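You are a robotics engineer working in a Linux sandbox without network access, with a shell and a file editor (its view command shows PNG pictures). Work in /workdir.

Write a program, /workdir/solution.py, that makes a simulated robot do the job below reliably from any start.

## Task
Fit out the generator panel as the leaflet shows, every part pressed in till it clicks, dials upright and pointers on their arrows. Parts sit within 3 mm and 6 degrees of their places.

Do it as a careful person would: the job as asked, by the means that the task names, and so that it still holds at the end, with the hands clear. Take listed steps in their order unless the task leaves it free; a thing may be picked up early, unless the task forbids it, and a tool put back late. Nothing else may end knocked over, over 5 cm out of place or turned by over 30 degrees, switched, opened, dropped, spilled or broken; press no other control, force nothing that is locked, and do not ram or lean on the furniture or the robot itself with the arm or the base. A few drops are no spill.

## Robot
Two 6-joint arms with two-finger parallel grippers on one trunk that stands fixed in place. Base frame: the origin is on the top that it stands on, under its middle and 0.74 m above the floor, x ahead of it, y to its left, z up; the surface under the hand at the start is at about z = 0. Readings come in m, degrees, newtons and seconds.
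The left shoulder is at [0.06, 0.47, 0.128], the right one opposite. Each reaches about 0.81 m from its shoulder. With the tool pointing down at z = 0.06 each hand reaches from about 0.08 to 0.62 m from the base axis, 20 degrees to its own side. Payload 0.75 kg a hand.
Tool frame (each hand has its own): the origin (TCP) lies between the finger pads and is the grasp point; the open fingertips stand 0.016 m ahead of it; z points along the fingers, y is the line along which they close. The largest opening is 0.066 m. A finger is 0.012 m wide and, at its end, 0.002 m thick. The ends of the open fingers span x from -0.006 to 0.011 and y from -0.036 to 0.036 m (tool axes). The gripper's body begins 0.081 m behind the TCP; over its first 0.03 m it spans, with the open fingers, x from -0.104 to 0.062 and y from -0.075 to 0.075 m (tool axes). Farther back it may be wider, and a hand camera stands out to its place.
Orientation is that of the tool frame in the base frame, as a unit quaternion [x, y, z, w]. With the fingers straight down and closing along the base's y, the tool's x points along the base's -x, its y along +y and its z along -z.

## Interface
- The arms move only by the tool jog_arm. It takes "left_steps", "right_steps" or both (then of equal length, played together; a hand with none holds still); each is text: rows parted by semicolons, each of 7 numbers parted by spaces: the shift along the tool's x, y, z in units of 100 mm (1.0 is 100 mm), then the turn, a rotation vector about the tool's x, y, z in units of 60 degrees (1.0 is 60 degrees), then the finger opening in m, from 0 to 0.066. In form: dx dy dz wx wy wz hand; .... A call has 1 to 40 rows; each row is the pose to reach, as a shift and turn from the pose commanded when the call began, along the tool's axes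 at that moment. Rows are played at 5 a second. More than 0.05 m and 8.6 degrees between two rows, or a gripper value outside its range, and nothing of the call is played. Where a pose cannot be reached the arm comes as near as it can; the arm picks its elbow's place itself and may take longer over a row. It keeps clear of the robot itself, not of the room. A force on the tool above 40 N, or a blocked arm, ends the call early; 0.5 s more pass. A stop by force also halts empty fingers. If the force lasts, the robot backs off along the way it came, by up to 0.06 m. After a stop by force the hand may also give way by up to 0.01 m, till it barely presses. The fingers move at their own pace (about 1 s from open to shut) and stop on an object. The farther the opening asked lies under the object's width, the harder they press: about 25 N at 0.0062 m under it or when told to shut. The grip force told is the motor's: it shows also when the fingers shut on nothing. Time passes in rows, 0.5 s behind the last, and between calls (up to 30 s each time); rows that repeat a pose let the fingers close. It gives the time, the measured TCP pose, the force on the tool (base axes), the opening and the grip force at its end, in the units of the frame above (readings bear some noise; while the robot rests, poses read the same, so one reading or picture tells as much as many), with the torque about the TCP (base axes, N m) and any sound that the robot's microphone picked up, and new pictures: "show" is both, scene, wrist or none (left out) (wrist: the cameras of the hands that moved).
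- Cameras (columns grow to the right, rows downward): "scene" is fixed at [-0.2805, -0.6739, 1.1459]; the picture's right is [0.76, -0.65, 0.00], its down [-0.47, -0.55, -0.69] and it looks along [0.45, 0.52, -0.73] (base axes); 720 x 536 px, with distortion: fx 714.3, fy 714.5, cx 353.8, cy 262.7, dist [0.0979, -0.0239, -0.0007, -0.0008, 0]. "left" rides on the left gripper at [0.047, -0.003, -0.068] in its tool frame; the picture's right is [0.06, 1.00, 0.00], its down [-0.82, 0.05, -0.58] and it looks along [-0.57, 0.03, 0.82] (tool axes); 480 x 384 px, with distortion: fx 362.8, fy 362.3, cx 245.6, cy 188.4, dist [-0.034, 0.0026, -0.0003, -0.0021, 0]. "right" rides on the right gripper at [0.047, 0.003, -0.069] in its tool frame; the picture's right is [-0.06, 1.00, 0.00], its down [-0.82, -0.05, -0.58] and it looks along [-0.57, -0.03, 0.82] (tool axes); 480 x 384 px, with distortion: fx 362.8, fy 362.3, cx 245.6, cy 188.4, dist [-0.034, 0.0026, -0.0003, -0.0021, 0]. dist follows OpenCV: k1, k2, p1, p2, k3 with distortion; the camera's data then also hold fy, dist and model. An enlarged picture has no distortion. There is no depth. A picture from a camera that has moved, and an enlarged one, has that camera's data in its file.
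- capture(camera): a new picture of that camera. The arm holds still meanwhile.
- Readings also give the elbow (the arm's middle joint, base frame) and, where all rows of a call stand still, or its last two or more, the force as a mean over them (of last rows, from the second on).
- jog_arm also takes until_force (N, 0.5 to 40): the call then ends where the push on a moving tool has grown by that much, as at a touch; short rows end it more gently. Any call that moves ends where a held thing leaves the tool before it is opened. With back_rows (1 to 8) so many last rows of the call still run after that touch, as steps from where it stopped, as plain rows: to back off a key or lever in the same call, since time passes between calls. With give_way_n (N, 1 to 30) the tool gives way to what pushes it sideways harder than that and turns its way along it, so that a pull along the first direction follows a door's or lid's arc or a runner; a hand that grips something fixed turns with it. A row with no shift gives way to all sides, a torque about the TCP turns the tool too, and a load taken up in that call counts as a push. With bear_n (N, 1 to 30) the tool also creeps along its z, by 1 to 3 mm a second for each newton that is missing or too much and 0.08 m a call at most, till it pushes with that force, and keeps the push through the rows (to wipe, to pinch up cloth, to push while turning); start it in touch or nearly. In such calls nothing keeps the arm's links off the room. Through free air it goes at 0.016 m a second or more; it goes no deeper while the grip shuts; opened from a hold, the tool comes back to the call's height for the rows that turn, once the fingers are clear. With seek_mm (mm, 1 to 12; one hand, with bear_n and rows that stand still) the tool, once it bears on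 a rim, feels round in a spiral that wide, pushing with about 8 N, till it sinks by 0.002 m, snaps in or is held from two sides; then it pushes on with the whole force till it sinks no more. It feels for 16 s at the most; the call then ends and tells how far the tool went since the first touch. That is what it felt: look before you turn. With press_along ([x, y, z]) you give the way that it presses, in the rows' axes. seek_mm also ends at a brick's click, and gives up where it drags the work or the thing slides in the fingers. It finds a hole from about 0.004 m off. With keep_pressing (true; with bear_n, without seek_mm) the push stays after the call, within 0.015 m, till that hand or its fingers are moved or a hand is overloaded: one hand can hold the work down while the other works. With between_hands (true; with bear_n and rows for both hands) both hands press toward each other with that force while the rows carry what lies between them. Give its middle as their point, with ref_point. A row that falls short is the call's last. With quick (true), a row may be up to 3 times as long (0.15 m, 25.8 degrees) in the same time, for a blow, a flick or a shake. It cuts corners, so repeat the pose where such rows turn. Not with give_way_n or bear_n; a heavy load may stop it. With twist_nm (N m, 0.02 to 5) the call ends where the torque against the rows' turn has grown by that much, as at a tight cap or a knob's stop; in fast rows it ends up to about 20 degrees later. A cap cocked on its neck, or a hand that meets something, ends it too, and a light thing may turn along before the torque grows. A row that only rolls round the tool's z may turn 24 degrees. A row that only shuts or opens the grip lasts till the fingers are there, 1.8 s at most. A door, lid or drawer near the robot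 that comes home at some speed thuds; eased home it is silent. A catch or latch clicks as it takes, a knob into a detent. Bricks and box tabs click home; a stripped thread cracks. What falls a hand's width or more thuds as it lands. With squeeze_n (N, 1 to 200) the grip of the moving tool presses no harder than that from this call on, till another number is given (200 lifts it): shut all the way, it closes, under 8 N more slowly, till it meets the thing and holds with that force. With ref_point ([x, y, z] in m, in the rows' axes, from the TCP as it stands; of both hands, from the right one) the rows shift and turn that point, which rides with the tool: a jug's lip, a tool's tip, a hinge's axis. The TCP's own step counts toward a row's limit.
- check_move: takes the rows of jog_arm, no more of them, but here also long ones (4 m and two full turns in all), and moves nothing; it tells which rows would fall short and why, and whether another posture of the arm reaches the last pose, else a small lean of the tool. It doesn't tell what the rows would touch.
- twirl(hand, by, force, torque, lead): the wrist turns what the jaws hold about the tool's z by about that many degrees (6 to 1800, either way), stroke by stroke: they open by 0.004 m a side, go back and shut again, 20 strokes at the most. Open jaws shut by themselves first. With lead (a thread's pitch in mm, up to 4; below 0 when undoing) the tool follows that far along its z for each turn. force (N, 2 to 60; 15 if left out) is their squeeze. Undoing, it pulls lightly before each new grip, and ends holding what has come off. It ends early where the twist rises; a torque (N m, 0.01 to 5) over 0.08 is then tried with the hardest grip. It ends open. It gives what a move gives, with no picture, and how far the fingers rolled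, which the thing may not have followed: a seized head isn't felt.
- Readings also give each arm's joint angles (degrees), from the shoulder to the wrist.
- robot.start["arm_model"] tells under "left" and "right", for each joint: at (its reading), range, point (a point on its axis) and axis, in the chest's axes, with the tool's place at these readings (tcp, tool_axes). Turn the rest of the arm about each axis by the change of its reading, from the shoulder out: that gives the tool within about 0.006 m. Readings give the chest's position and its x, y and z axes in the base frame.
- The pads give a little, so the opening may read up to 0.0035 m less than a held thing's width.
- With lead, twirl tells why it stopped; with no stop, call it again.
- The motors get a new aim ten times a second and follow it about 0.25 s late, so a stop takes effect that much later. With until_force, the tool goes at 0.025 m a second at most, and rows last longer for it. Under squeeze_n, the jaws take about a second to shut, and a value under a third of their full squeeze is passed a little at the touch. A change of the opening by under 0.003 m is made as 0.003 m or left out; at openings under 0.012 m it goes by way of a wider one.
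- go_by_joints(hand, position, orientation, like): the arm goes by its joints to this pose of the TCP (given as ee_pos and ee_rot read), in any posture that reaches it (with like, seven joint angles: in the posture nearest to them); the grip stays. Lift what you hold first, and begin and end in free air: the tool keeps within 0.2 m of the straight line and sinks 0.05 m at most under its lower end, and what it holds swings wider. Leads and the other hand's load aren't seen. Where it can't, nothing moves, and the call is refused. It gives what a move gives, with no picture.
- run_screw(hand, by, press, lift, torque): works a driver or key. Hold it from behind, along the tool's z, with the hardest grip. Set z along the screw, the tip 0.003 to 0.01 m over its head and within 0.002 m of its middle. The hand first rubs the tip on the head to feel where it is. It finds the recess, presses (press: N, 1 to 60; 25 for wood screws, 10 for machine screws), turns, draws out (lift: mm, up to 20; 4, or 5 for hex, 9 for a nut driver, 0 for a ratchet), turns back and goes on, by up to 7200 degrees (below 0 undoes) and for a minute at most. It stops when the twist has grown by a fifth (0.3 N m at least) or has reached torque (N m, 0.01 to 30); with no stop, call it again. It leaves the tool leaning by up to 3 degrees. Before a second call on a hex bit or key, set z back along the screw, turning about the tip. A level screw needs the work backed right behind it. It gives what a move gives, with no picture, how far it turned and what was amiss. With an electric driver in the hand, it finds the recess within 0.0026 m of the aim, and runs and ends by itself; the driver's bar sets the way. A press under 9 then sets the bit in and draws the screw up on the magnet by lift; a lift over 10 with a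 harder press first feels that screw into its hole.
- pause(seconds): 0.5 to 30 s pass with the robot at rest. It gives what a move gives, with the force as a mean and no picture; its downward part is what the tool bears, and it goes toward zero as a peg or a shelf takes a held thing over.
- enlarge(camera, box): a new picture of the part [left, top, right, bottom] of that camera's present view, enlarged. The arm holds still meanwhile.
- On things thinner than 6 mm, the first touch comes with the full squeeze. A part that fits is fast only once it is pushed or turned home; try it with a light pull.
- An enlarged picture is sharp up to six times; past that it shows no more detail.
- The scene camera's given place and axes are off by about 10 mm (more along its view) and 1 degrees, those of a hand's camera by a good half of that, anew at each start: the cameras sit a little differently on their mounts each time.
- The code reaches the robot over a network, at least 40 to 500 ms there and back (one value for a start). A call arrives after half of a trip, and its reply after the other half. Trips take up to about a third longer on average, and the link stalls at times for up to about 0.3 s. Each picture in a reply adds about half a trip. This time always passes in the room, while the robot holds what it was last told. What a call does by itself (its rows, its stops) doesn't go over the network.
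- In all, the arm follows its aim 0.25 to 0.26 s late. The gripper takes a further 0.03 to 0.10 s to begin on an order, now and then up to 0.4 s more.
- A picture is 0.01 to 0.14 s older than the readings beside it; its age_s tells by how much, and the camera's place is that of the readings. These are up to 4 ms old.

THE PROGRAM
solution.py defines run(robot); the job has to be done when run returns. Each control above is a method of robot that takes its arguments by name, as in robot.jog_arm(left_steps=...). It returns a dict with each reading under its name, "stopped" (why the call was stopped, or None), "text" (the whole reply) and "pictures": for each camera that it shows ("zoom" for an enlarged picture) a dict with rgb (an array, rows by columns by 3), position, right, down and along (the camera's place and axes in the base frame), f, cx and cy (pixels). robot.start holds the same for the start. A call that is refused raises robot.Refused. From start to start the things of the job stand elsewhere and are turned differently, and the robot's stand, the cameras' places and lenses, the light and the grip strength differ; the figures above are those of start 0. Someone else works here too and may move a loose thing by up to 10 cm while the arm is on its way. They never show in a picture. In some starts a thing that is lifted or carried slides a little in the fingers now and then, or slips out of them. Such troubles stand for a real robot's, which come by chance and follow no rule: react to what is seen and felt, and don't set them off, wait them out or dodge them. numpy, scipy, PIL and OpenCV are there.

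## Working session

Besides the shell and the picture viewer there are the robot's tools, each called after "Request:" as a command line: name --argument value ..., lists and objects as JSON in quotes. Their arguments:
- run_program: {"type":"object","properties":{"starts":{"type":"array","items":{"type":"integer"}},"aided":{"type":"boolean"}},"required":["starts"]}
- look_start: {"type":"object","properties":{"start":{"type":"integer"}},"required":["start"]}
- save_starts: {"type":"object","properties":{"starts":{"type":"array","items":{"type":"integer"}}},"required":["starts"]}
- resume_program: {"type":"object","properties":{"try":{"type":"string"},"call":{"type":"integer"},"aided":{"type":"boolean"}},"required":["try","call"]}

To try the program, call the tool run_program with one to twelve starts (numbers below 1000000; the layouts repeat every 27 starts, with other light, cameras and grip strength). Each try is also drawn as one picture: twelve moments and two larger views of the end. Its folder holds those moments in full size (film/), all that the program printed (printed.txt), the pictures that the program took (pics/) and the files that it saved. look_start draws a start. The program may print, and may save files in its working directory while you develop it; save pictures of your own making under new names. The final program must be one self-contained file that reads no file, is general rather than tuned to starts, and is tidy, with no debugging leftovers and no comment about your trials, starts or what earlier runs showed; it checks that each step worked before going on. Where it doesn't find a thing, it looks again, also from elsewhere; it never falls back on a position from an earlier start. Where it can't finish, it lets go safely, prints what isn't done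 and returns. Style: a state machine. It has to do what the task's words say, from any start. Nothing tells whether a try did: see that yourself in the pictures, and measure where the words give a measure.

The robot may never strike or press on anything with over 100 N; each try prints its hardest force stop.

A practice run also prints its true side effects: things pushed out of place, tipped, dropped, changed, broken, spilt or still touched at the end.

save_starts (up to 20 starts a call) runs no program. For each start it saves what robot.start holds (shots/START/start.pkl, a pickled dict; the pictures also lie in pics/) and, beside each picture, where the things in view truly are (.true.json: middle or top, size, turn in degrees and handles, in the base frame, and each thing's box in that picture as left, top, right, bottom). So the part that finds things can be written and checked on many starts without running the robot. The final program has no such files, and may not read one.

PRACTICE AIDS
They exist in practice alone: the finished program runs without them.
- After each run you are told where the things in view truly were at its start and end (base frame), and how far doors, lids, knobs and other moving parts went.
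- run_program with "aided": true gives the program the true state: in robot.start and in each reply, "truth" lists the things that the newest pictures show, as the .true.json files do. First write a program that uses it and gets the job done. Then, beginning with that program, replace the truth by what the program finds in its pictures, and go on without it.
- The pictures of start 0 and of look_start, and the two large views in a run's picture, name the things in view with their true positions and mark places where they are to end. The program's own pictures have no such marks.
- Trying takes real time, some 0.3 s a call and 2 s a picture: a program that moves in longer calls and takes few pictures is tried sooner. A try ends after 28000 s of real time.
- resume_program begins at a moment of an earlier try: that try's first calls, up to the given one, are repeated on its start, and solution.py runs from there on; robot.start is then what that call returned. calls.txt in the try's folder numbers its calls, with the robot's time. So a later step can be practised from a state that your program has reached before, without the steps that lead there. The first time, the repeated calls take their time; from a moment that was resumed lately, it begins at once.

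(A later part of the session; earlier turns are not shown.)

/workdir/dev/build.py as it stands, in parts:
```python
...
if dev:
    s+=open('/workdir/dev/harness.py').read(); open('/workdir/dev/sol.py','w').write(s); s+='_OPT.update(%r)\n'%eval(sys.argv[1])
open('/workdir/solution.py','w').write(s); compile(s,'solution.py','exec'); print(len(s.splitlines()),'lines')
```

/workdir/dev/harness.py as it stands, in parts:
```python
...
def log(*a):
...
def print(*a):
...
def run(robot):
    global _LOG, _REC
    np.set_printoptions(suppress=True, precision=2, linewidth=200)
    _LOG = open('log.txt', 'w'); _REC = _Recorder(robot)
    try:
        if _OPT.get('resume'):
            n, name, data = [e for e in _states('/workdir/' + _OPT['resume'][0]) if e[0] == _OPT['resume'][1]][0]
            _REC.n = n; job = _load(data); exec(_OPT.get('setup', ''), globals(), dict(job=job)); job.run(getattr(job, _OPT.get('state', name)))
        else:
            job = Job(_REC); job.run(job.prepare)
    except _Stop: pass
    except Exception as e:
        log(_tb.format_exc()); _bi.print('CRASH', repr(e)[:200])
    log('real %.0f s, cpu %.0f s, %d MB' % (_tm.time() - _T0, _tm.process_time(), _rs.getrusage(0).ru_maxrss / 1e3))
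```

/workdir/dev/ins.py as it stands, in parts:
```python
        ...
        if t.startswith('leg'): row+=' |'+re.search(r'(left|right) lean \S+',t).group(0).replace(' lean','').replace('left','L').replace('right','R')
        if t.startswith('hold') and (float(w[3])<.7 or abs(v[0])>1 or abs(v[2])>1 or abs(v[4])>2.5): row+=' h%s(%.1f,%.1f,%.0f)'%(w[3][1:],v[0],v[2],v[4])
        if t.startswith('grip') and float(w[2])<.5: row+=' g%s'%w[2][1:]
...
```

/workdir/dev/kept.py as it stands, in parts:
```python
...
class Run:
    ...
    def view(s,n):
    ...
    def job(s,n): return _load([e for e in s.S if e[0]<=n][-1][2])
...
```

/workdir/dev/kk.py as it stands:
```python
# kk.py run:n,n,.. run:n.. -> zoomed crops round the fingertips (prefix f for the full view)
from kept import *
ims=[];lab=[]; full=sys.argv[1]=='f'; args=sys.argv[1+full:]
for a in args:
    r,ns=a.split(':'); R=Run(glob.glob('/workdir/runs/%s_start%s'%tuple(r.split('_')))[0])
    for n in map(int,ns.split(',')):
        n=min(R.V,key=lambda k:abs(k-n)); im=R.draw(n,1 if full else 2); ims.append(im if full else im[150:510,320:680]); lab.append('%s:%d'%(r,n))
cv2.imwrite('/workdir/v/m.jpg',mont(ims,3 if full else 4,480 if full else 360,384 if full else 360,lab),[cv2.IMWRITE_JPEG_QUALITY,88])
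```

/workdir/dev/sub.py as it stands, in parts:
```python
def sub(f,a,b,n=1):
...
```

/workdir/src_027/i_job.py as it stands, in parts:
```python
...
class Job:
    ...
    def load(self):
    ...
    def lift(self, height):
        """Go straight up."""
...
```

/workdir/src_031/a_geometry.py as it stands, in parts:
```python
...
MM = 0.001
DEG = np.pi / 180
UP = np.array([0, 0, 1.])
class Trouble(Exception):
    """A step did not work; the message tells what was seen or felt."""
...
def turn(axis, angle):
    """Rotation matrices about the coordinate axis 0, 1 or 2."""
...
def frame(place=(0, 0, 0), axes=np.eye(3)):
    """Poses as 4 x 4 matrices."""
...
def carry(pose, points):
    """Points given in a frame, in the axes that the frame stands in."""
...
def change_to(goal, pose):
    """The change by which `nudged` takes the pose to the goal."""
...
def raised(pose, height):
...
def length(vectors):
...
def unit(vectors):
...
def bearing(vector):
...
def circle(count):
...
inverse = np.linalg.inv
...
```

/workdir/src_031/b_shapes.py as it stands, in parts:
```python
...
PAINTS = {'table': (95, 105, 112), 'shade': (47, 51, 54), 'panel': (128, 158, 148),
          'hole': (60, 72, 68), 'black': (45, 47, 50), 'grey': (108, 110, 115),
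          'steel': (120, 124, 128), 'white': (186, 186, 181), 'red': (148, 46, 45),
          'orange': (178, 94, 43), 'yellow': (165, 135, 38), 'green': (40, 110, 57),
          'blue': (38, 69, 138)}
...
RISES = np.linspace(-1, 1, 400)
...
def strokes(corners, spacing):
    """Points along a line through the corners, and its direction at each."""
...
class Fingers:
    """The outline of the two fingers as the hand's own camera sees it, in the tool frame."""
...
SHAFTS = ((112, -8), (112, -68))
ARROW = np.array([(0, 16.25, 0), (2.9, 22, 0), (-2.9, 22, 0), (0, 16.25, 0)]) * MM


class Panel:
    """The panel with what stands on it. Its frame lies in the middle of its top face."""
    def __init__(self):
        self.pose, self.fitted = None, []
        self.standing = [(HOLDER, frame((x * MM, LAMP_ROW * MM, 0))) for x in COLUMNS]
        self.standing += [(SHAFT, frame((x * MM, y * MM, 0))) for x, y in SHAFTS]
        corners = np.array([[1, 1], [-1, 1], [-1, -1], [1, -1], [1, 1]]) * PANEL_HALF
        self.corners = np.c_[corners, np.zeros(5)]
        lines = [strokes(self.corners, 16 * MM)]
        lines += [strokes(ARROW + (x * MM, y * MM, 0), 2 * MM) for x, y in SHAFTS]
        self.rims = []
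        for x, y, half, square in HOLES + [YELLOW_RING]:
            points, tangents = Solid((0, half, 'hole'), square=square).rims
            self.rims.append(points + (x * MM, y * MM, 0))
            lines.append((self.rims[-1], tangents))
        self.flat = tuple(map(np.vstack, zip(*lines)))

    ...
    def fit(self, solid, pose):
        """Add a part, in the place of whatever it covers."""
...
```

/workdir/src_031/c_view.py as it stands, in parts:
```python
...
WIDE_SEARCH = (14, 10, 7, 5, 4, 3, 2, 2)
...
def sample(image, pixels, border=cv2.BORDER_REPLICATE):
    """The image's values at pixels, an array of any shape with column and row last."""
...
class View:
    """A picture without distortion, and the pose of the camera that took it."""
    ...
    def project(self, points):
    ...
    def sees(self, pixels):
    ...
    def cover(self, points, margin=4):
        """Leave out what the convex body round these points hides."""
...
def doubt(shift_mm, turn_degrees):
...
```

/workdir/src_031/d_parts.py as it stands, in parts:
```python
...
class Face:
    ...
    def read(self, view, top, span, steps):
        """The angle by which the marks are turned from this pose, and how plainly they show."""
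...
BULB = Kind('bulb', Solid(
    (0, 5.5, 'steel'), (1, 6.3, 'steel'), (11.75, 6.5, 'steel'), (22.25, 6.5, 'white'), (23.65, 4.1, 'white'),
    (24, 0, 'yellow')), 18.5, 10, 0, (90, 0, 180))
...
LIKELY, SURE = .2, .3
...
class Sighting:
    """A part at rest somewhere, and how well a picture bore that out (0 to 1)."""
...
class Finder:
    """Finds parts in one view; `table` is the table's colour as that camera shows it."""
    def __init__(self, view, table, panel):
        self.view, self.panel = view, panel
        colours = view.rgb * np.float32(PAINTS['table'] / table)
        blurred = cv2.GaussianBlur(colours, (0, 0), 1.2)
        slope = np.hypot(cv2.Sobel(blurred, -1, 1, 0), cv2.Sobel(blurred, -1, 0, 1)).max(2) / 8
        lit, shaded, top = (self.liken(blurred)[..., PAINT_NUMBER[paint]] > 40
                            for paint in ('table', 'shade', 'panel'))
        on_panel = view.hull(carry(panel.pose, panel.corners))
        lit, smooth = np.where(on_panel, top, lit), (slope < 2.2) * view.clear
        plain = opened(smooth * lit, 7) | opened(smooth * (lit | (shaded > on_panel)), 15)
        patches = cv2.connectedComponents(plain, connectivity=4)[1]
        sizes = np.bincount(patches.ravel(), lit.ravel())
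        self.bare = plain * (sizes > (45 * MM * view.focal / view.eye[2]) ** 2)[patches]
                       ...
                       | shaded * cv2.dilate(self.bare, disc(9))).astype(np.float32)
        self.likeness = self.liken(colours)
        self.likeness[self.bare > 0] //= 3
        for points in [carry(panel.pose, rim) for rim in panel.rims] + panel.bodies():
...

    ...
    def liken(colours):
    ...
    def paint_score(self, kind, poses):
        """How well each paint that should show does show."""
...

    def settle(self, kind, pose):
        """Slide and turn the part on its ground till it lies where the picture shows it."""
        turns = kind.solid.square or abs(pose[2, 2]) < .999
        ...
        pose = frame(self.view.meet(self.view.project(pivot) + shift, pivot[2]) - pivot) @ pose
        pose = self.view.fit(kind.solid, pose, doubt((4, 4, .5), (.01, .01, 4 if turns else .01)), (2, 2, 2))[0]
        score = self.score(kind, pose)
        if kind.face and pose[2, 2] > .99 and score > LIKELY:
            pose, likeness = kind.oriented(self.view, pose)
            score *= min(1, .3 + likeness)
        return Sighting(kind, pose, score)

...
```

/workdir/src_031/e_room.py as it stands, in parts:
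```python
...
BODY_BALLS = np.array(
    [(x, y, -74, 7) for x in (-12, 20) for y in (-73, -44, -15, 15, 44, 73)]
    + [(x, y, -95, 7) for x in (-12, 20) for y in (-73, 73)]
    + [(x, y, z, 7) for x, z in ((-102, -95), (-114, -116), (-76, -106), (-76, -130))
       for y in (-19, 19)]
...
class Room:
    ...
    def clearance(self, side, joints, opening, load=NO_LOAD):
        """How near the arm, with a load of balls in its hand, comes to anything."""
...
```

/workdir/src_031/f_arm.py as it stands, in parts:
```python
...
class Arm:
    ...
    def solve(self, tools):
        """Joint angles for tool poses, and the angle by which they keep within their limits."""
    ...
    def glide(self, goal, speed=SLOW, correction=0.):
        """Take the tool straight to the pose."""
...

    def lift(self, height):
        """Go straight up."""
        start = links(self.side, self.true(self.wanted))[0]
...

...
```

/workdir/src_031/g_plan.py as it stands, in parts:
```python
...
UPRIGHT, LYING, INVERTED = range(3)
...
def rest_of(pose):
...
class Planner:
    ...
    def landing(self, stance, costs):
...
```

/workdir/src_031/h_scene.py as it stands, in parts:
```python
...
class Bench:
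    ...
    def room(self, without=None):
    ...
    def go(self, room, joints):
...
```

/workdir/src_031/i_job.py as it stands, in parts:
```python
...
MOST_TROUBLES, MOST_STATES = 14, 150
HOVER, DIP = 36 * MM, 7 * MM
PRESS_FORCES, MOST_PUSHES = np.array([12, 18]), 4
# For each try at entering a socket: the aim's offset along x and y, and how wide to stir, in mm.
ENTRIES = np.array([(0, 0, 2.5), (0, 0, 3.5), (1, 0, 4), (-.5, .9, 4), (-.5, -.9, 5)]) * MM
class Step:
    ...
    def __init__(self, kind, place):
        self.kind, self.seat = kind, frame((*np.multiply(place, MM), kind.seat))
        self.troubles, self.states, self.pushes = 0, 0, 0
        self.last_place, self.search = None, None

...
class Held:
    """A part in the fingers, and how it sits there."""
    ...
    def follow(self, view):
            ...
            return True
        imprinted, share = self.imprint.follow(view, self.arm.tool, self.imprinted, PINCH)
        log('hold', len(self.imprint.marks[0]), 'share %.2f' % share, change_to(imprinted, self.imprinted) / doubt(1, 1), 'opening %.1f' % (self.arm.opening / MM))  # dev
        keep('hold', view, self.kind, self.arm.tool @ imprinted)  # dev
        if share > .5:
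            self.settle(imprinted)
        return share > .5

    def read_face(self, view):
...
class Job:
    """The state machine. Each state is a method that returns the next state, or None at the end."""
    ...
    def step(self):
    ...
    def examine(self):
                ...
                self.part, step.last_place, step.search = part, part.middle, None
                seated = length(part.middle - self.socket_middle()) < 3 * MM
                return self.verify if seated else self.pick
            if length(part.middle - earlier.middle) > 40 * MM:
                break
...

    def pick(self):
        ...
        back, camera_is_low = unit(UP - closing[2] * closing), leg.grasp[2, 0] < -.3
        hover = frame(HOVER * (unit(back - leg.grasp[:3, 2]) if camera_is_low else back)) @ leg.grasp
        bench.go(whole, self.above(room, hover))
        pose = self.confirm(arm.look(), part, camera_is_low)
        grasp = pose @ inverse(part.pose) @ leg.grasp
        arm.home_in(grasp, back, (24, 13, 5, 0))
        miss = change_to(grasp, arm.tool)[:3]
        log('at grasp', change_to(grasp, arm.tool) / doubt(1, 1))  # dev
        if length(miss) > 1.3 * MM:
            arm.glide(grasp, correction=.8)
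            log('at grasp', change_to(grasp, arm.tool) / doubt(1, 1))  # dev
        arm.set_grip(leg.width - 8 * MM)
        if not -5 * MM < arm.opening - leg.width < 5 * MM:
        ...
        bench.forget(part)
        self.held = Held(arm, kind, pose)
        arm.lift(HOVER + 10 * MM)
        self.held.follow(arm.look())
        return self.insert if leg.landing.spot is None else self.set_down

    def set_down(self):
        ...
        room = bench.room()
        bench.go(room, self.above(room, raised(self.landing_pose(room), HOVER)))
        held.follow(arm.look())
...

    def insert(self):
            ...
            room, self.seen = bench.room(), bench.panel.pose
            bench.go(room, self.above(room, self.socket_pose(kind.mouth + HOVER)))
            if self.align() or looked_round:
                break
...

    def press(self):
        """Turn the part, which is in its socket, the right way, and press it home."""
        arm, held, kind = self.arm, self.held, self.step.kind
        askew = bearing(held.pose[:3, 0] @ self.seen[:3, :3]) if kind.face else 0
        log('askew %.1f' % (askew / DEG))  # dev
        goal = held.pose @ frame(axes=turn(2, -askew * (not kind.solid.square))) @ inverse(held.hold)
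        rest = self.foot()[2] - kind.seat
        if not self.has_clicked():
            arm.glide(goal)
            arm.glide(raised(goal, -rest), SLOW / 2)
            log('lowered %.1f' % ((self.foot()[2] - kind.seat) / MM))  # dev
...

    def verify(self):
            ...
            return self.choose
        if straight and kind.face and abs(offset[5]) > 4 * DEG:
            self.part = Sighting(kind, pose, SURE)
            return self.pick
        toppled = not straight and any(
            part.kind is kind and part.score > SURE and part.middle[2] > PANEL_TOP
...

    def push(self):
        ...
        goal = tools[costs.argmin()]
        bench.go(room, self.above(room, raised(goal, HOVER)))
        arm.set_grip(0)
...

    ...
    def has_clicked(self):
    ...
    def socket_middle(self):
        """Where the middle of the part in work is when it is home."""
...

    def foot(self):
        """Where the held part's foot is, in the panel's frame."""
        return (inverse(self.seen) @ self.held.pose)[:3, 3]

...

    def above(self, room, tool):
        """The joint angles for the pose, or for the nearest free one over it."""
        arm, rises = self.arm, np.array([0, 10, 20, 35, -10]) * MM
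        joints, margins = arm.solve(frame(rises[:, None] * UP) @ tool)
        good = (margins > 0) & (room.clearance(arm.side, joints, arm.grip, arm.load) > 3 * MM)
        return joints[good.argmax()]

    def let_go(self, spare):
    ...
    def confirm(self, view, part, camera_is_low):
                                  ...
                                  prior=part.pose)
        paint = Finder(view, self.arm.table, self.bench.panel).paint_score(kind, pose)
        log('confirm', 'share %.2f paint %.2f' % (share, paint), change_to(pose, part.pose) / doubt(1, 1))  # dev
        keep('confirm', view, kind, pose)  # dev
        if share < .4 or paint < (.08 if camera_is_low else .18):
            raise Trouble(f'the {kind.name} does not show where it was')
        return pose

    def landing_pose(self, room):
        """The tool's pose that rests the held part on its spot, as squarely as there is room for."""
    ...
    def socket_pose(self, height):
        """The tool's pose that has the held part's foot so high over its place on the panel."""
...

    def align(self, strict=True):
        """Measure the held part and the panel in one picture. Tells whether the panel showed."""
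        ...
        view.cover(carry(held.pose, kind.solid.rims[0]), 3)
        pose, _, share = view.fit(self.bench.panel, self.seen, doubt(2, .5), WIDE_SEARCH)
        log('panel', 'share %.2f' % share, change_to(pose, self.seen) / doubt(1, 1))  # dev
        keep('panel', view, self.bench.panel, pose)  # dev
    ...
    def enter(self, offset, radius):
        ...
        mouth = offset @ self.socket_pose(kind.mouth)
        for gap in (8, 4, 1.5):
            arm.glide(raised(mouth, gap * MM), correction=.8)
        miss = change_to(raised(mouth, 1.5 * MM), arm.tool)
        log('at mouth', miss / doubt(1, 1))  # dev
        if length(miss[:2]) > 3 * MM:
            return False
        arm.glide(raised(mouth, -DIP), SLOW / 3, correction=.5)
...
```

```bash
cd /workdir && cat dev/t_jit2.py | head -50
```

```text
from kept import *; from sol import _load
import collections
def variant(panel,name):
    lines=[Panel().flat]
    if 'd' in name: lines.append(strokes(panel.corners,7*MM))
    if 't' in name:
        tick=np.array([(-.5,16.5,0),(.5,16.5,0),(.5,20,0),(-.5,20,0),(-.5,16.5,0)])*MM
        lines+=[strokes(tick@turn(2,a*DEG)+(x*MM,y*MM,0),2*MM) for x,y in SHAFTS for a in(-90,-45,45,90)]
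    if 's' in name:
        p,t=Solid((0,3,'hole')).rims
        lines+=[(p+(x*.152,y*.097,0),t) for x in(-1,1) for y in(-1,1)]
    panel.flat=tuple(map(np.vstack,zip(*lines)))
    panel.standing=[(s,frame((0,0,.0018))@p if abs(s.height-.0182)<1e-5 else p) for s,p in panel.standing]
V=['','p','d','dt','dts','dp','dtp']; J=collections.defaultdict(list)
for run in sorted(glob.glob('/workdir/runs/031_start*')):
    R=Run(run); S=R.S; H={m:p for m,tag,name,p in R.K if tag=='hold'}
    for i,(n,st,data) in enumerate(S[:-1]):
        if st!='insert': continue
        ns=[m for m,tag,name,p in R.K if tag=='panel' and n<m<=S[i+1][0]][:4]; job=_load(data); kind=job.step.kind
        if not kind.name.endswith(('knob','button')) or kind is MUSHROOM: continue
        views=[]
        for m in ns:
            v=R.view(m); v.cover(carry(H.get(m,v.tool@job.held.hold),kind.solid.rims[0]),3); views.append(v)
        for name in V:
            panel=_load(data).bench.panel; variant(panel,name); seen=panel.pose; out=[]; sh=[]
            for k,v in enumerate(views):
                seen,_,s=v.fit(panel,seen,doubt(.7,.2),WIDE_SEARCH[2:]) if k and 'p' in name else v.fit(panel,seen,doubt(2,.5),WIDE_SEARCH)
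                out.append(carry(seen,job.step.seat[:3,3])[0]); sh.append(s)
            d=np.diff(out,axis=0)*1e3; J[kind.name.split()[-1],name].append((length(d[0,:2]),abs(d[0,2]),length(d[1:,:2]).max() if len(d)>1 else 0,min(sh)))
for k,v in sorted(J.items()):
    A=np.array(v); print('%-20s'%(k,),A.mean(0).round(2),A.max(0).round(1),A[:,3].min().round(2))
```

```bash
cd /workdir/dev && cat > e1.py <<'E'
from sub import sub
# hand model
sub('e_room.py',"""    [(x, y, -74, 7) for x in (-12, 20) for y in (-73, -44, -15, 15, 44, 73)]
    + [(x, y, -95, 7) for x in (-12, 20) for y in (-73, 73)]
""","""    [(x, y, z, 7) for x, z in ((-12, -74), (21, -74), (29, -91)) for y in range(-72, 73, 16)]
    + [(-12, y, -95, 7) for y in (-73, 73)]
""")
# ticks
sub('b_shapes.py',"""ARROW = np.array([(0, 16.25, 0), (2.9, 22, 0), (-2.9, 22, 0), (0, 16.25, 0)]) * MM
""","""# The outlines of the marks round each shaft.
ARROW = np.array([(0, 16.25, 0), (2.9, 22, 0), (-2.9, 22, 0), (0, 16.25, 0)]) * MM
TICK = np.array([(-.5, 16.5, 0), (.5, 16.5, 0), (.5, 20, 0), (-.5, 20, 0), (-.5, 16.5, 0)]) * MM
MARKS = [ARROW] + [TICK @ turn(2, degrees * DEG) for degrees in (-90, -45, 45, 90)]
""")
sub('b_shapes.py',"""        lines += [strokes(ARROW + (x * MM, y * MM, 0), 2 * MM) for x, y in SHAFTS]
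""","""        lines += [strokes(mark + (x * MM, y * MM, 0), 2 * MM) for x, y in SHAFTS for mark in MARKS]
""")
# bulb direction
sub('d_parts.py',"""        colours = view.rgb * np.float32(PAINTS['table'] / table)
        blurred = cv2.GaussianBlur(colours, (0, 0), 1.2)""","""        self.colours = view.rgb * np.float32(PAINTS['table'] / table)
        blurred = cv2.GaussianBlur(self.colours, (0, 0), 1.2)""")
sub('d_parts.py',"self.liken(colours)\n        self.likeness[self.bare","self.liken(self.colours)\n        self.likeness[self.bare")
sub('d_parts.py',"""    def settle(self, kind, pose):
""","""    def is_reversed(self, kind, pose):
        \"\"\"Whether this is a bulb that lies the other way round, which its outline does not tell.

        Of its ends only the glass one is yellow, and from the side the glass is the paler half.
        \"\"\"
        toward = unit((self.view.eye - carry(pose, kind.middle)[0]) @ pose[:3, :3])
        end_on = abs(toward[2]) > .6
        if end_on:
            points = 2 * MM * circle(8) + 2 * kind.middle * (toward[2] > 0)
        else:
            flank = turn(2, bearing(toward) + np.arange(-60, 61, 10) * DEG)[..., 0]
            heights = np.add.outer((2.5, 14), np.linspace(0, 7, 6)) * MM
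            points = heights[..., None, None] * UP + kind.solid.radius * flank
        pixels = self.view.project(carry(pose, points))
        if kind is not BULB or not self.view.sees(pixels).all():
            return False
        colours = sample(self.colours, pixels) / PAINTS['table']
        if end_on:
            red, _, blue = np.median(colours, 0)
            return (red > 1.35 * blue) != (toward[2] > 0)
        base, glass = np.quantile(colours.mean(-1), .25, (1, 2))
        return glass < base

    def settle(self, kind, pose):
""")
sub('d_parts.py',"""(2, 2, 2))[0]
        score = self.score(kind, pose)
""","""(2, 2, 2))[0]
        if self.is_reversed(kind, pose):
            pose = pose @ frame(2 * kind.middle, turn(0, np.pi))
        score = self.score(kind, pose)
""")
sub('i_job.py',"""        paint = Finder(view, self.arm.table, self.bench.panel).paint_score(kind, pose)
""","""        finder = Finder(view, self.arm.table, self.bench.panel)
        paint = finder.paint_score(kind, pose)
""")
sub('i_job.py',"""            raise Trouble(f'the {kind.name} does not show where it was')
""","""            raise Trouble(f'the {kind.name} does not show where it was')
        if finder.is_reversed(kind, pose):
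            raise Trouble(f'the {kind.name} lies the other way round')
""")
# imprint threshold
sub('i_job.py',"imprinted, share = self.imprint.follow","imprinted, closeness = self.imprint.follow")
sub('i_job.py',"'share %.2f' % share, change_to(imprinted","'share %.2f' % closeness, change_to(imprinted")
sub('i_job.py',"""        if share > .5:
            self.settle(imprinted)
        return share > .5
""","""        if closeness > .3:
            self.settle(imprinted)
        return closeness > .3
""")
# hover
sub('i_job.py',"""        hover = frame(HOVER * (unit(back - leg.grasp[:3, 2]) if camera_is_low else back)) @ leg.grasp
        bench.go(whole, self.above(room, hover))
""","""        ways = [unit(back - leg.grasp[:3, 2]), .7 * back] if camera_is_low else back * RISES[:, None]
        bench.go(whole, self.first_free(room, frame(HOVER * np.array(ways)) @ leg.grasp))
""".replace('RISES','HOVER_SHARES'))
sub('i_job.py',"""    def above(self, room, tool):
        \"\"\"The joint angles for the pose, or for the nearest free one over it.\"\"\"
        arm, rises = self.arm, np.array([0, 10, 20, 35, -10]) * MM
        joints, margins = arm.solve(frame(rises[:, None] * UP) @ tool)
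        good = (margins > 0) & (room.clearance(arm.side, joints, arm.grip, arm.load) > 3 * MM)
        return joints[good.argmax()]
""","""    def hover(self, room, tool, ways=HOVER_SHARES * UP, whole=None):
        \"\"\"Go to the first free pose of those that lie these ways from the given one.\"\"\"
        arm = self.arm
        joints, margins = arm.solve(frame(HOVER * np.array(ways)) @ tool)
        gaps = room.clearance(arm.side, joints, arm.grip, arm.load)
        self.bench.go(whole or room, joints[np.argmax(np.minimum(gaps, 3 * MM) + (margins > 0))])
""")
sub('i_job.py',"back * HOVER_SHARES[:, None]","HOVER_SHARES * back")
sub('i_job.py',"bench.go(whole, self.first_free(room, frame(HOVER * np.array(ways)) @ leg.grasp))","self.hover(room, leg.grasp, ways, whole)")
sub('i_job.py',"bench.go(room, self.above(room, raised(self.landing_pose(room), HOVER)))","self.hover(room, self.landing_pose(room))")
sub('i_job.py',"bench.go(room, self.above(room, self.socket_pose(kind.mouth + HOVER)))\n            if self.align() or","self.hover(room, self.socket_pose(kind.mouth))\n            if self.align(afresh=True) or")
sub('i_job.py',"bench.go(room, self.above(room, raised(goal, HOVER)))","self.hover(room, goal)")
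sub('i_job.py',"HOVER, DIP = 36 * MM, 7 * MM\n","HOVER, DIP = 36 * MM, 7 * MM\nHOVER_SHARES = np.c_[[1, 1.3, 1.6, 2, .7]]\n")
# align
sub('i_job.py',"def align(self, strict=True):","def align(self, afresh=False, strict=True):")
sub('i_job.py',"""        pose, _, share = view.fit(self.bench.panel, self.seen, doubt(2, .5), WIDE_SEARCH)
        log('panel'""","""        leeway = (doubt(2, .5), WIDE_SEARCH) if afresh else (doubt(.7, .2), WIDE_SEARCH[2:])
        pose, _, share = view.fit(self.bench.panel, self.seen, *leeway)
        log('panel'""")
# enter
sub('i_job.py',"""        for gap in (8, 4, 1.5):
            arm.glide(raised(mouth, gap * MM), correction=.8)
        miss = change_to(raised(mouth, 1.5 * MM), arm.tool)""","""        for gap in (8, 4.5, 2):
            arm.glide(raised(mouth, gap * MM), correction=.8)
        miss = change_to(raised(mouth, 2 * MM), arm.tool)""")
sub('i_job.py',"        if length(miss[:2]) > 3 * MM:\n","        if length(miss[:2]) > 3 * MM or miss[2] < -4 * MM:\n")
# press
sub('i_job.py',"""        \"\"\"Turn the part, which is in its socket, the right way, and press it home.\"\"\"
        arm, held, kind = self.arm, self.held, self.step.kind
        askew = bearing(held.pose[:3, 0] @ self.seen[:3, :3]) if kind.face else 0
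        log('askew %.1f' % (askew / DEG))  # dev
        goal = held.pose @ frame(axes=turn(2, -askew * (not kind.solid.square))) @ inverse(held.hold)
""","""        \"\"\"Lower the part in its socket and press it home.

        A round dial or knob would roll between the fingers, so it is only turned the right way.
        \"\"\"
        arm, held, kind = self.arm, self.held, self.step.kind
        rolls = kind.face and not kind.solid.square
        askew = bearing(held.pose[:3, 0] @ self.seen[:3, :3]) if rolls else 0
        log('askew %.1f' % (askew / DEG))  # dev
        goal = held.pose @ frame(axes=turn(2, -askew)) @ inverse(held.hold)
""")
sub('i_job.py',"""        if not self.has_clicked():
            arm.press(PRESS_FORCES)
""","""        if not self.has_clicked() and self.foot()[2] > kind.seat + 6.5 * MM:
            raise Trouble(f'the {kind.name} sticks on its way into the socket')
        if not self.has_clicked() and not rolls:
            arm.press(PRESS_FORCES)
""")
sub('i_job.py',"""        if straight and kind.face and abs(offset[5]) > 4 * DEG:
            self.part = Sighting(kind, pose, SURE)
            return self.pick
""","""        if straight and kind.face and abs(offset[5]) > min(2.5 + .5 * step.turns, 5) * DEG:
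            self.part, step.turns = Sighting(kind, pose, SURE), step.turns + 1
            return self.pick
""")
sub('i_job.py',"self.troubles, self.states, self.pushes = 0, 0, 0","self.troubles, self.states, self.pushes, self.turns = 0, 0, 0, 0")
sub('i_job.py',"""        self.held = Held(arm, kind, pose)
        arm.lift(""","""        self.held = Held(arm, kind, pose)
        if self.is_in_socket(part) and leg.landing.spot is None:
            self.align(afresh=True)
            return self.press
        arm.lift(""")
sub('i_job.py',"""                seated = length(part.middle - self.socket_middle()) < 3 * MM
                return self.verify if seated else self.pick
""","""                return self.verify if self.is_in_socket(part) else self.pick
""")
sub('i_job.py',"""    def foot(self):
""","""    def is_in_socket(self, part):
        off = part.middle - self.socket_middle()
        return length(off[:2]) < 3 * MM and off[2] < 6 * MM and rest_of(part.pose) == UPRIGHT

    def foot(self):
""")
E
python3 e1.py && cd .. && python3 - <<'E'
import re
s=open('dev/harness.py').read()
s=s.replace("job = Job(_REC); job.run(job.prepare)","job = Job(_REC); exec(_OPT.get('setup', ''), globals(), dict(job=job)); job.run(job.prepare)")
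open('dev/harness.py','w').write(s)
s=open('dev/ins.py').read(); s=s.replace("float(w[3])<.7 or","float(w[3])<.45 or"); open('dev/ins.py','w').write(s)
E
python3 dev/build.py "dict()" && grep -n "RISES" src/*.py | head; cd dev && cat > t_flip5.py <<'E'
from kept import *
D=pickle.load(open('bulbs.pkl','rb')); P0=Panel(); P0.pose=frame((5,5,0)); r=[]
for run,n,tag,(p,side,pose,tool,opening,table),P in D:
    v=View(pic(p),pose)
    for h in Fingers(opening).hulls: v.cover(carry(tool,h),3)
    f=Finder.__new__(Finder); f.view=v; f.colours=v.rgb*np.float32(PAINTS['table']/table)
    a,b=f.is_reversed(BULB,P),f.is_reversed(BULB,P@frame(2*BULB.middle,turn(0,np.pi))); r.append((a,b))
    if a or not b: print(run,n,tag,a,b,round(P[2,2],1),unit((v.eye-carry(P,BULB.middle)[0])@P[:3,:3])[2].round(2))
print(len(r),np.sum(r,0))
E
python3 t_flip5.py | tail -40
```

```text
2314 lines
src/b_shapes.py:15:RISES = np.linspace(-1, 1, 400)
src/b_shapes.py:16:OUTLOOKS = (turn(2, 2.39996 * np.arange(400)) @ turn(1, np.arccos(RISES)))[..., 2]
/028_start2 396 confirm True False 1.0 0.95
028_start22 374 confirm True False -0.0 0.25
/031_start2 391 confirm False False 0.0 0.78
031_start26 724 ex True False -0.0 -0.4
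031_start26 728 confirm True False -0.0 -0.05
031_start26 1632 confirm True False 0.0 0.9
287 [  5 281]
```

```bash
cd /workdir && grep -h "at mouth" runs/03[01]_start*/log.txt | sed 's/.*at mouth//; s/[][]//g' | awk '{print $3}' | sort -n | awk '{a[NR]=$1} END{print NR, a[1],a[2],a[3],a[4],a[5],a[int(NR*.1)],a[int(NR/2)],a[int(NR*.9)],a[NR-1],a[NR]}'; awk -F'[[ ]' '$2>=1125&&$2<1148' runs/031_start2/log.txt | cut -c1-200; python3 dev/calls.py runs/031_start2 1131 1146 | cut -c1-220; cd dev; python3 kk.py f 028_22:370,374,380
```

```text
178 -9.99 -9.26 -6.63 -6.09 -5.94 -1.78 0.07 1.16 2.56 2.79
[1126 1690s] at grasp [ 0.83 -0.63  0.41 -0.02 -0.29 -0.21]
[1128 1691s] grip share 0.79 [ 0.48 -0.01  0.39 -0.04 -0.02 -0.04] opening 25.3
[1131 1694s] hold 65 share 0.83 [-0.02  0.   -0.01  0.   -0.08  0.  ] opening 25.3
[1131 1694s] == insert grey knob cpu 115
[1133 1698s] hold 65 share 0.98 [-0.16 -0.01  0.06  0.04 -0.14  0.01] opening 25.3
[1133 1698s] face 0.76 turned 3.5
[1133 1698s] panel share 0.72 [-0.31 -0.89  1.07  0.15 -0.38  0.15]
[1136 1700s] hold 65 share 0.98 [-0.02  0.    0.   -0.02 -0.06 -0.01] opening 25.3
[1136 1700s] face 0.76 turned -2.0
[1136 1700s] panel share 0.86 [ 0.38  0.21 -2.03  0.   -0.61 -0.19]
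[1139 1704s] at mouth [-0.11 -2.26 -9.99 -0.94  0.59 -0.12]
[1140 1706s] dipped 1.8 [ 0.14 -1.22 -5.17 -0.51  0.29 -0.15]
[1141 1709s] sought 9.5
[1142 1709s] hold 65 share 0.98 [ 0.08  0.03 -0.08 -0.07  0.24 -0.02] opening 25.3
[1142 1709s] face 0.78 turned -0.5
[1142 1709s] panel share 0.79 [ 0.12  0.08 -0.73 -0.17 -0.18 -0.27]
[1142 1709s] entered 9.0 [0.5  0.16 5.04] tilt 0.1
[1142 1709s] == press grey knob cpu 116
[1142 1709s] askew -0.2
[1144 1712s] lowered 2.4
[1145 1714s] bear 12 [-0.27 -0.11 -0.96] drift [-0.11  0.11 -0.09  0.21 -0.14  0.03] [4.7, 15.0, 16.2]
[1146 1717s]    < jog_arm heard: snap
[1146 1717s] bear 18 [-0.27 -0.11 -0.96] drift [-0.27 -0.38 -1.55  1.27 -0.97 -0.06] [5.7, 14.0, 22.0]
[1147 1718s] pressed True short 1.0
1132 jog_arm right 11 last -1.384 -0.264 -0.769 0.198 -0.017 -0.876 0.016 | pos [342.2  24.1 122.5] q [  65.4   47.4   37.2  -14.8   93.2 -100. ] F [-11.1 -25.3  -7.5] open 25.3  
1134 jog_arm right 4 last -0.047 0.008 0.168 -0.014 0.009 0.056 0.016 | pos [342.5  25.4 110.1] q [ 65.7  48.2  38.1 -15.6  92.1 -96.5] F [2.4 5.  4.9] open 25.3  
1135 jog_arm right 2 last -0.001 -0.001 -0.022 0.016 0.002 0.006 0.016 | pos [341.3  24.6  94.4] q [ 65.8  48.   41.5 -15.7  89.4 -95.3] F [10.9 21.5  3.7] open 25.3  
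1137 jog_arm right 2 last 0.040 -0.016 -0.143 0.041 0.014 -0.025 0.016 | pos [341.9  24.9 103. ] q [ 65.9  45.9  44.  -16.1  87.2 -96.5] F [12.4 28.   3.5] open 25.3  
1138 jog_arm right 2 last -0.034 0.005 0.098 -0.009 -0.001 -0.003 0.016 | pos [340.9  24.9 100.2] q [ 66.1  45.9  44.5 -16.3  86.9 -96.6] F [ -5.4 -14.   -5.9] open 25.3  
1139 jog_arm right 2 last -0.025 0.002 0.095 -0.008 -0.003 0.001 0.016 | pos [341.5  27.3 100.4] q [ 66.1  45.9  44.5 -16.4  86.2 -96.3] F [3.1 7.2 3.6] open 25.3  
1140 jog_arm right 5 last -0.062 0.022 0.215 -0.023 -0.004 -0.006 0.016 | pos [341.3  26.3  87.2] q [ 66.1  46.2  46.4 -16.3  84.6 -95.9] F [-2.3 -3.   5.8] open 25.3  
1141 jog_arm right 13 last 0.027 0.004 -0.023 0.001 0.001 -0.000 0.016 | pos [342.1  25.3  79.6] q [ 66.   47.1  46.2 -16.4  84.7 -95.9] F [ -6.8 -16.6  -3.6] open 25.3  
1143 jog_arm right 2 last -0.011 0.008 0.058 -0.004 0.000 -0.008 0.016 | pos [342.1  25.5  77.4] q [ 66.   47.   46.9 -16.5  84.  -96. ] F [ 6.2 20.1 10.7] open 25.3  
1144 jog_arm right 4 last -0.018 0.002 0.062 -0.002 -0.000 0.002 0.016 | pos [342.1  25.6  77.3] q [ 66.   46.9  47.1 -16.5  83.8 -96. ] F [ 6.  18.2 14.7] open 25.3  
1145 jog_arm right 9 last 0.000 0.000 -0.000 0.000 -0.000 -0.000 0.016 | pos [342.   25.7  77.2] q [ 66.1  46.6  47.6 -16.6  83.3 -95.9] F [ 4.7 15.  16.2] open 25.3  {'bear_n': np.float64(11.492137681786083)}
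1146 jog_arm right 9 last 0.000 -0.000 -0.000 0.000 0.000 0.000 0.016 | pos [341.9  25.2  75.7] q [ 66.2  45.2  50.6 -17.   80.5 -94.8] F [ 5.7 14.  22. ] open 25.3  {'bear_n': np.float64(17.238206522679125)}
```

View /workdir/v/m.jpg

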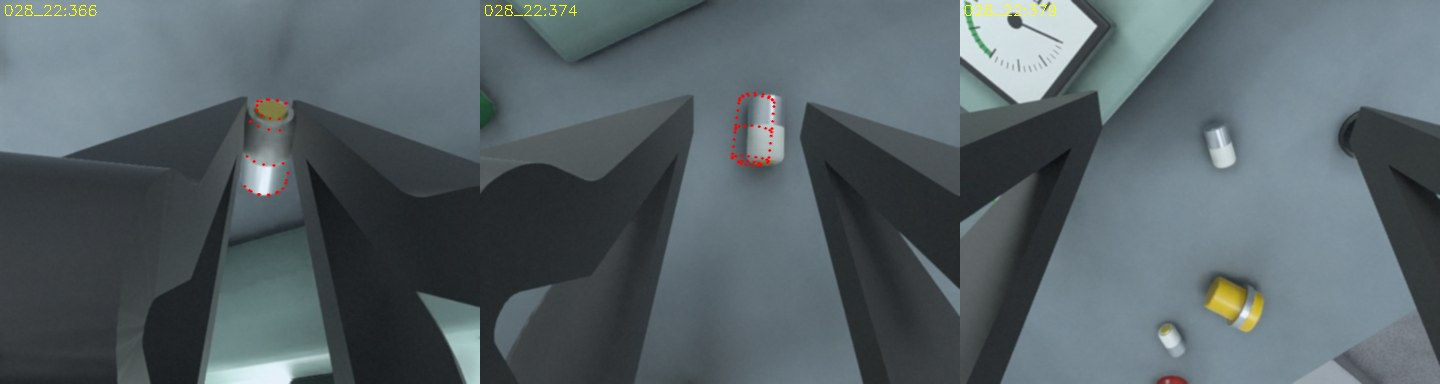

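```bash
cd /workdir && grep "at mouth" runs/03[01]_start*/log.txt | sed 's/\[ */[ /2; s/\]$//' | awk '{z=$8; if (z<-3) print}' | cut -c1-120
```

```text
runs/031_start2/log.txt:[1139 1704s] at mouth [ -0.11 -2.26 -9.99 -0.94  0.59 -0.12
runs/031_start23/log.txt:[677 1062s] at mouth [ 0.64  0.14 -9.26 -0.59 -0.06 -0.07
runs/031_start26/log.txt:[415 709s] at mouth [ -0.37  0.68 -5.22  0.9   0.66 -0.07
runs/031_start26/log.txt:[460 765s] at mouth [ -1.17  1.   -5.94  0.67  1.03 -0.01
runs/031_start26/log.txt:[684 1073s] at mouth [ -1.1   0.58 -4.78  0.78  0.81 -0.04
runs/031_start26/log.txt:[796 1239s] at mouth [ -0.75  1.67 -6.63  1.2   0.83 -0.05
runs/031_start26/log.txt:[897 1400s] at mouth [ -1.3   0.45 -4.95  0.77  0.52  0.02
runs/031_start6/log.txt:[243 418s] at mouth [ -0.73  0.71 -6.09  0.01  0.29 -0.38
runs/031_start8/log.txt:[259 461s] at mouth [ 1.08 -1.21 -3.06 -0.39  0.21  0.06
```

```bash
cd /workdir/dev && cat > e2.py <<'E'
from sub import sub
sub('f_arm.py',"""    def lift(self, height):
""","""    def make_up(self, goal, leeway):
        \"\"\"Try for the pose once more if it was missed by more than the leeway; gives the miss.\"\"\"
        if length(goal[:3, 3] - self.tool[:3, 3]) > leeway:
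            self.glide(goal, correction=.8)
        return goal[:3, 3] - self.tool[:3, 3]

    def lift(self, height):
""")
sub('i_job.py',"""        miss = change_to(grasp, arm.tool)[:3]
        log('at grasp', change_to(grasp, arm.tool) / doubt(1, 1))  # dev
        if length(miss) > 1.3 * MM:
            arm.glide(grasp, correction=.8)
            log('at grasp', change_to(grasp, arm.tool) / doubt(1, 1))  # dev
""","""        arm.make_up(grasp, 1.3 * MM)
        log('at grasp', change_to(grasp, arm.tool) / doubt(1, 1))  # dev
""")
sub('i_job.py',"""        miss = change_to(raised(mouth, 2 * MM), arm.tool)
        log('at mouth', miss / doubt(1, 1))  # dev
""","""        miss = arm.make_up(raised(mouth, 2 * MM), 3 * MM)
        log('at mouth', miss / MM)  # dev
""")
sub('i_job.py',"miss[2] < -4 * MM","miss[2] < -4.5 * MM")
E
python3 e2.py && cd .. && python3 dev/build.py "dict(until=900,setup='job.steps[:]=job.steps[1:2]+job.steps[-2:]')" && time python3 dev/t_plan.py 0 2 13 17 18 19 20 21 25 26 | cut -c1-400
```

```text
2317 lines
0 158 mushroo: l-30 | blue bu: l+37R30 l+0
2 191 oil gau: r-30 | bulb: l-40(2) l-10
13 249 orange : l-25 | green b: l+38R-15 l+0
17 184 bulb: r+0R15 l+50 l+0 | white l: l-25 | green b: l-33R8 l+0
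18 183 bulb: l+10R-8 l-40 l+0 | bulb: r+0R8 l+50 l+0
19 201 buzzer: l-25 | orange : r-25
20 170 green b: l+38R15(5) l+0 | red but: r+17R8 l+38 l+0
21 190 oil gau: r+30 | bulb: l-5R-8 l-40 l+0 | blue bu: l-32R-23 l+0 | green b: l-33R8 l+0 | red but: r+38R8 r-10
25 187 green b: l-32R30 l+0
26 156 bulb: l+0R15 l-40 l+0 | white l: l+25
Counter({1: 69, 2: 43, 3: 38, 'R': 14, 'E': 7}) 0.33655479140441213
real	1m30.924s
user	1m27.096s
sys	0m3.669s
```

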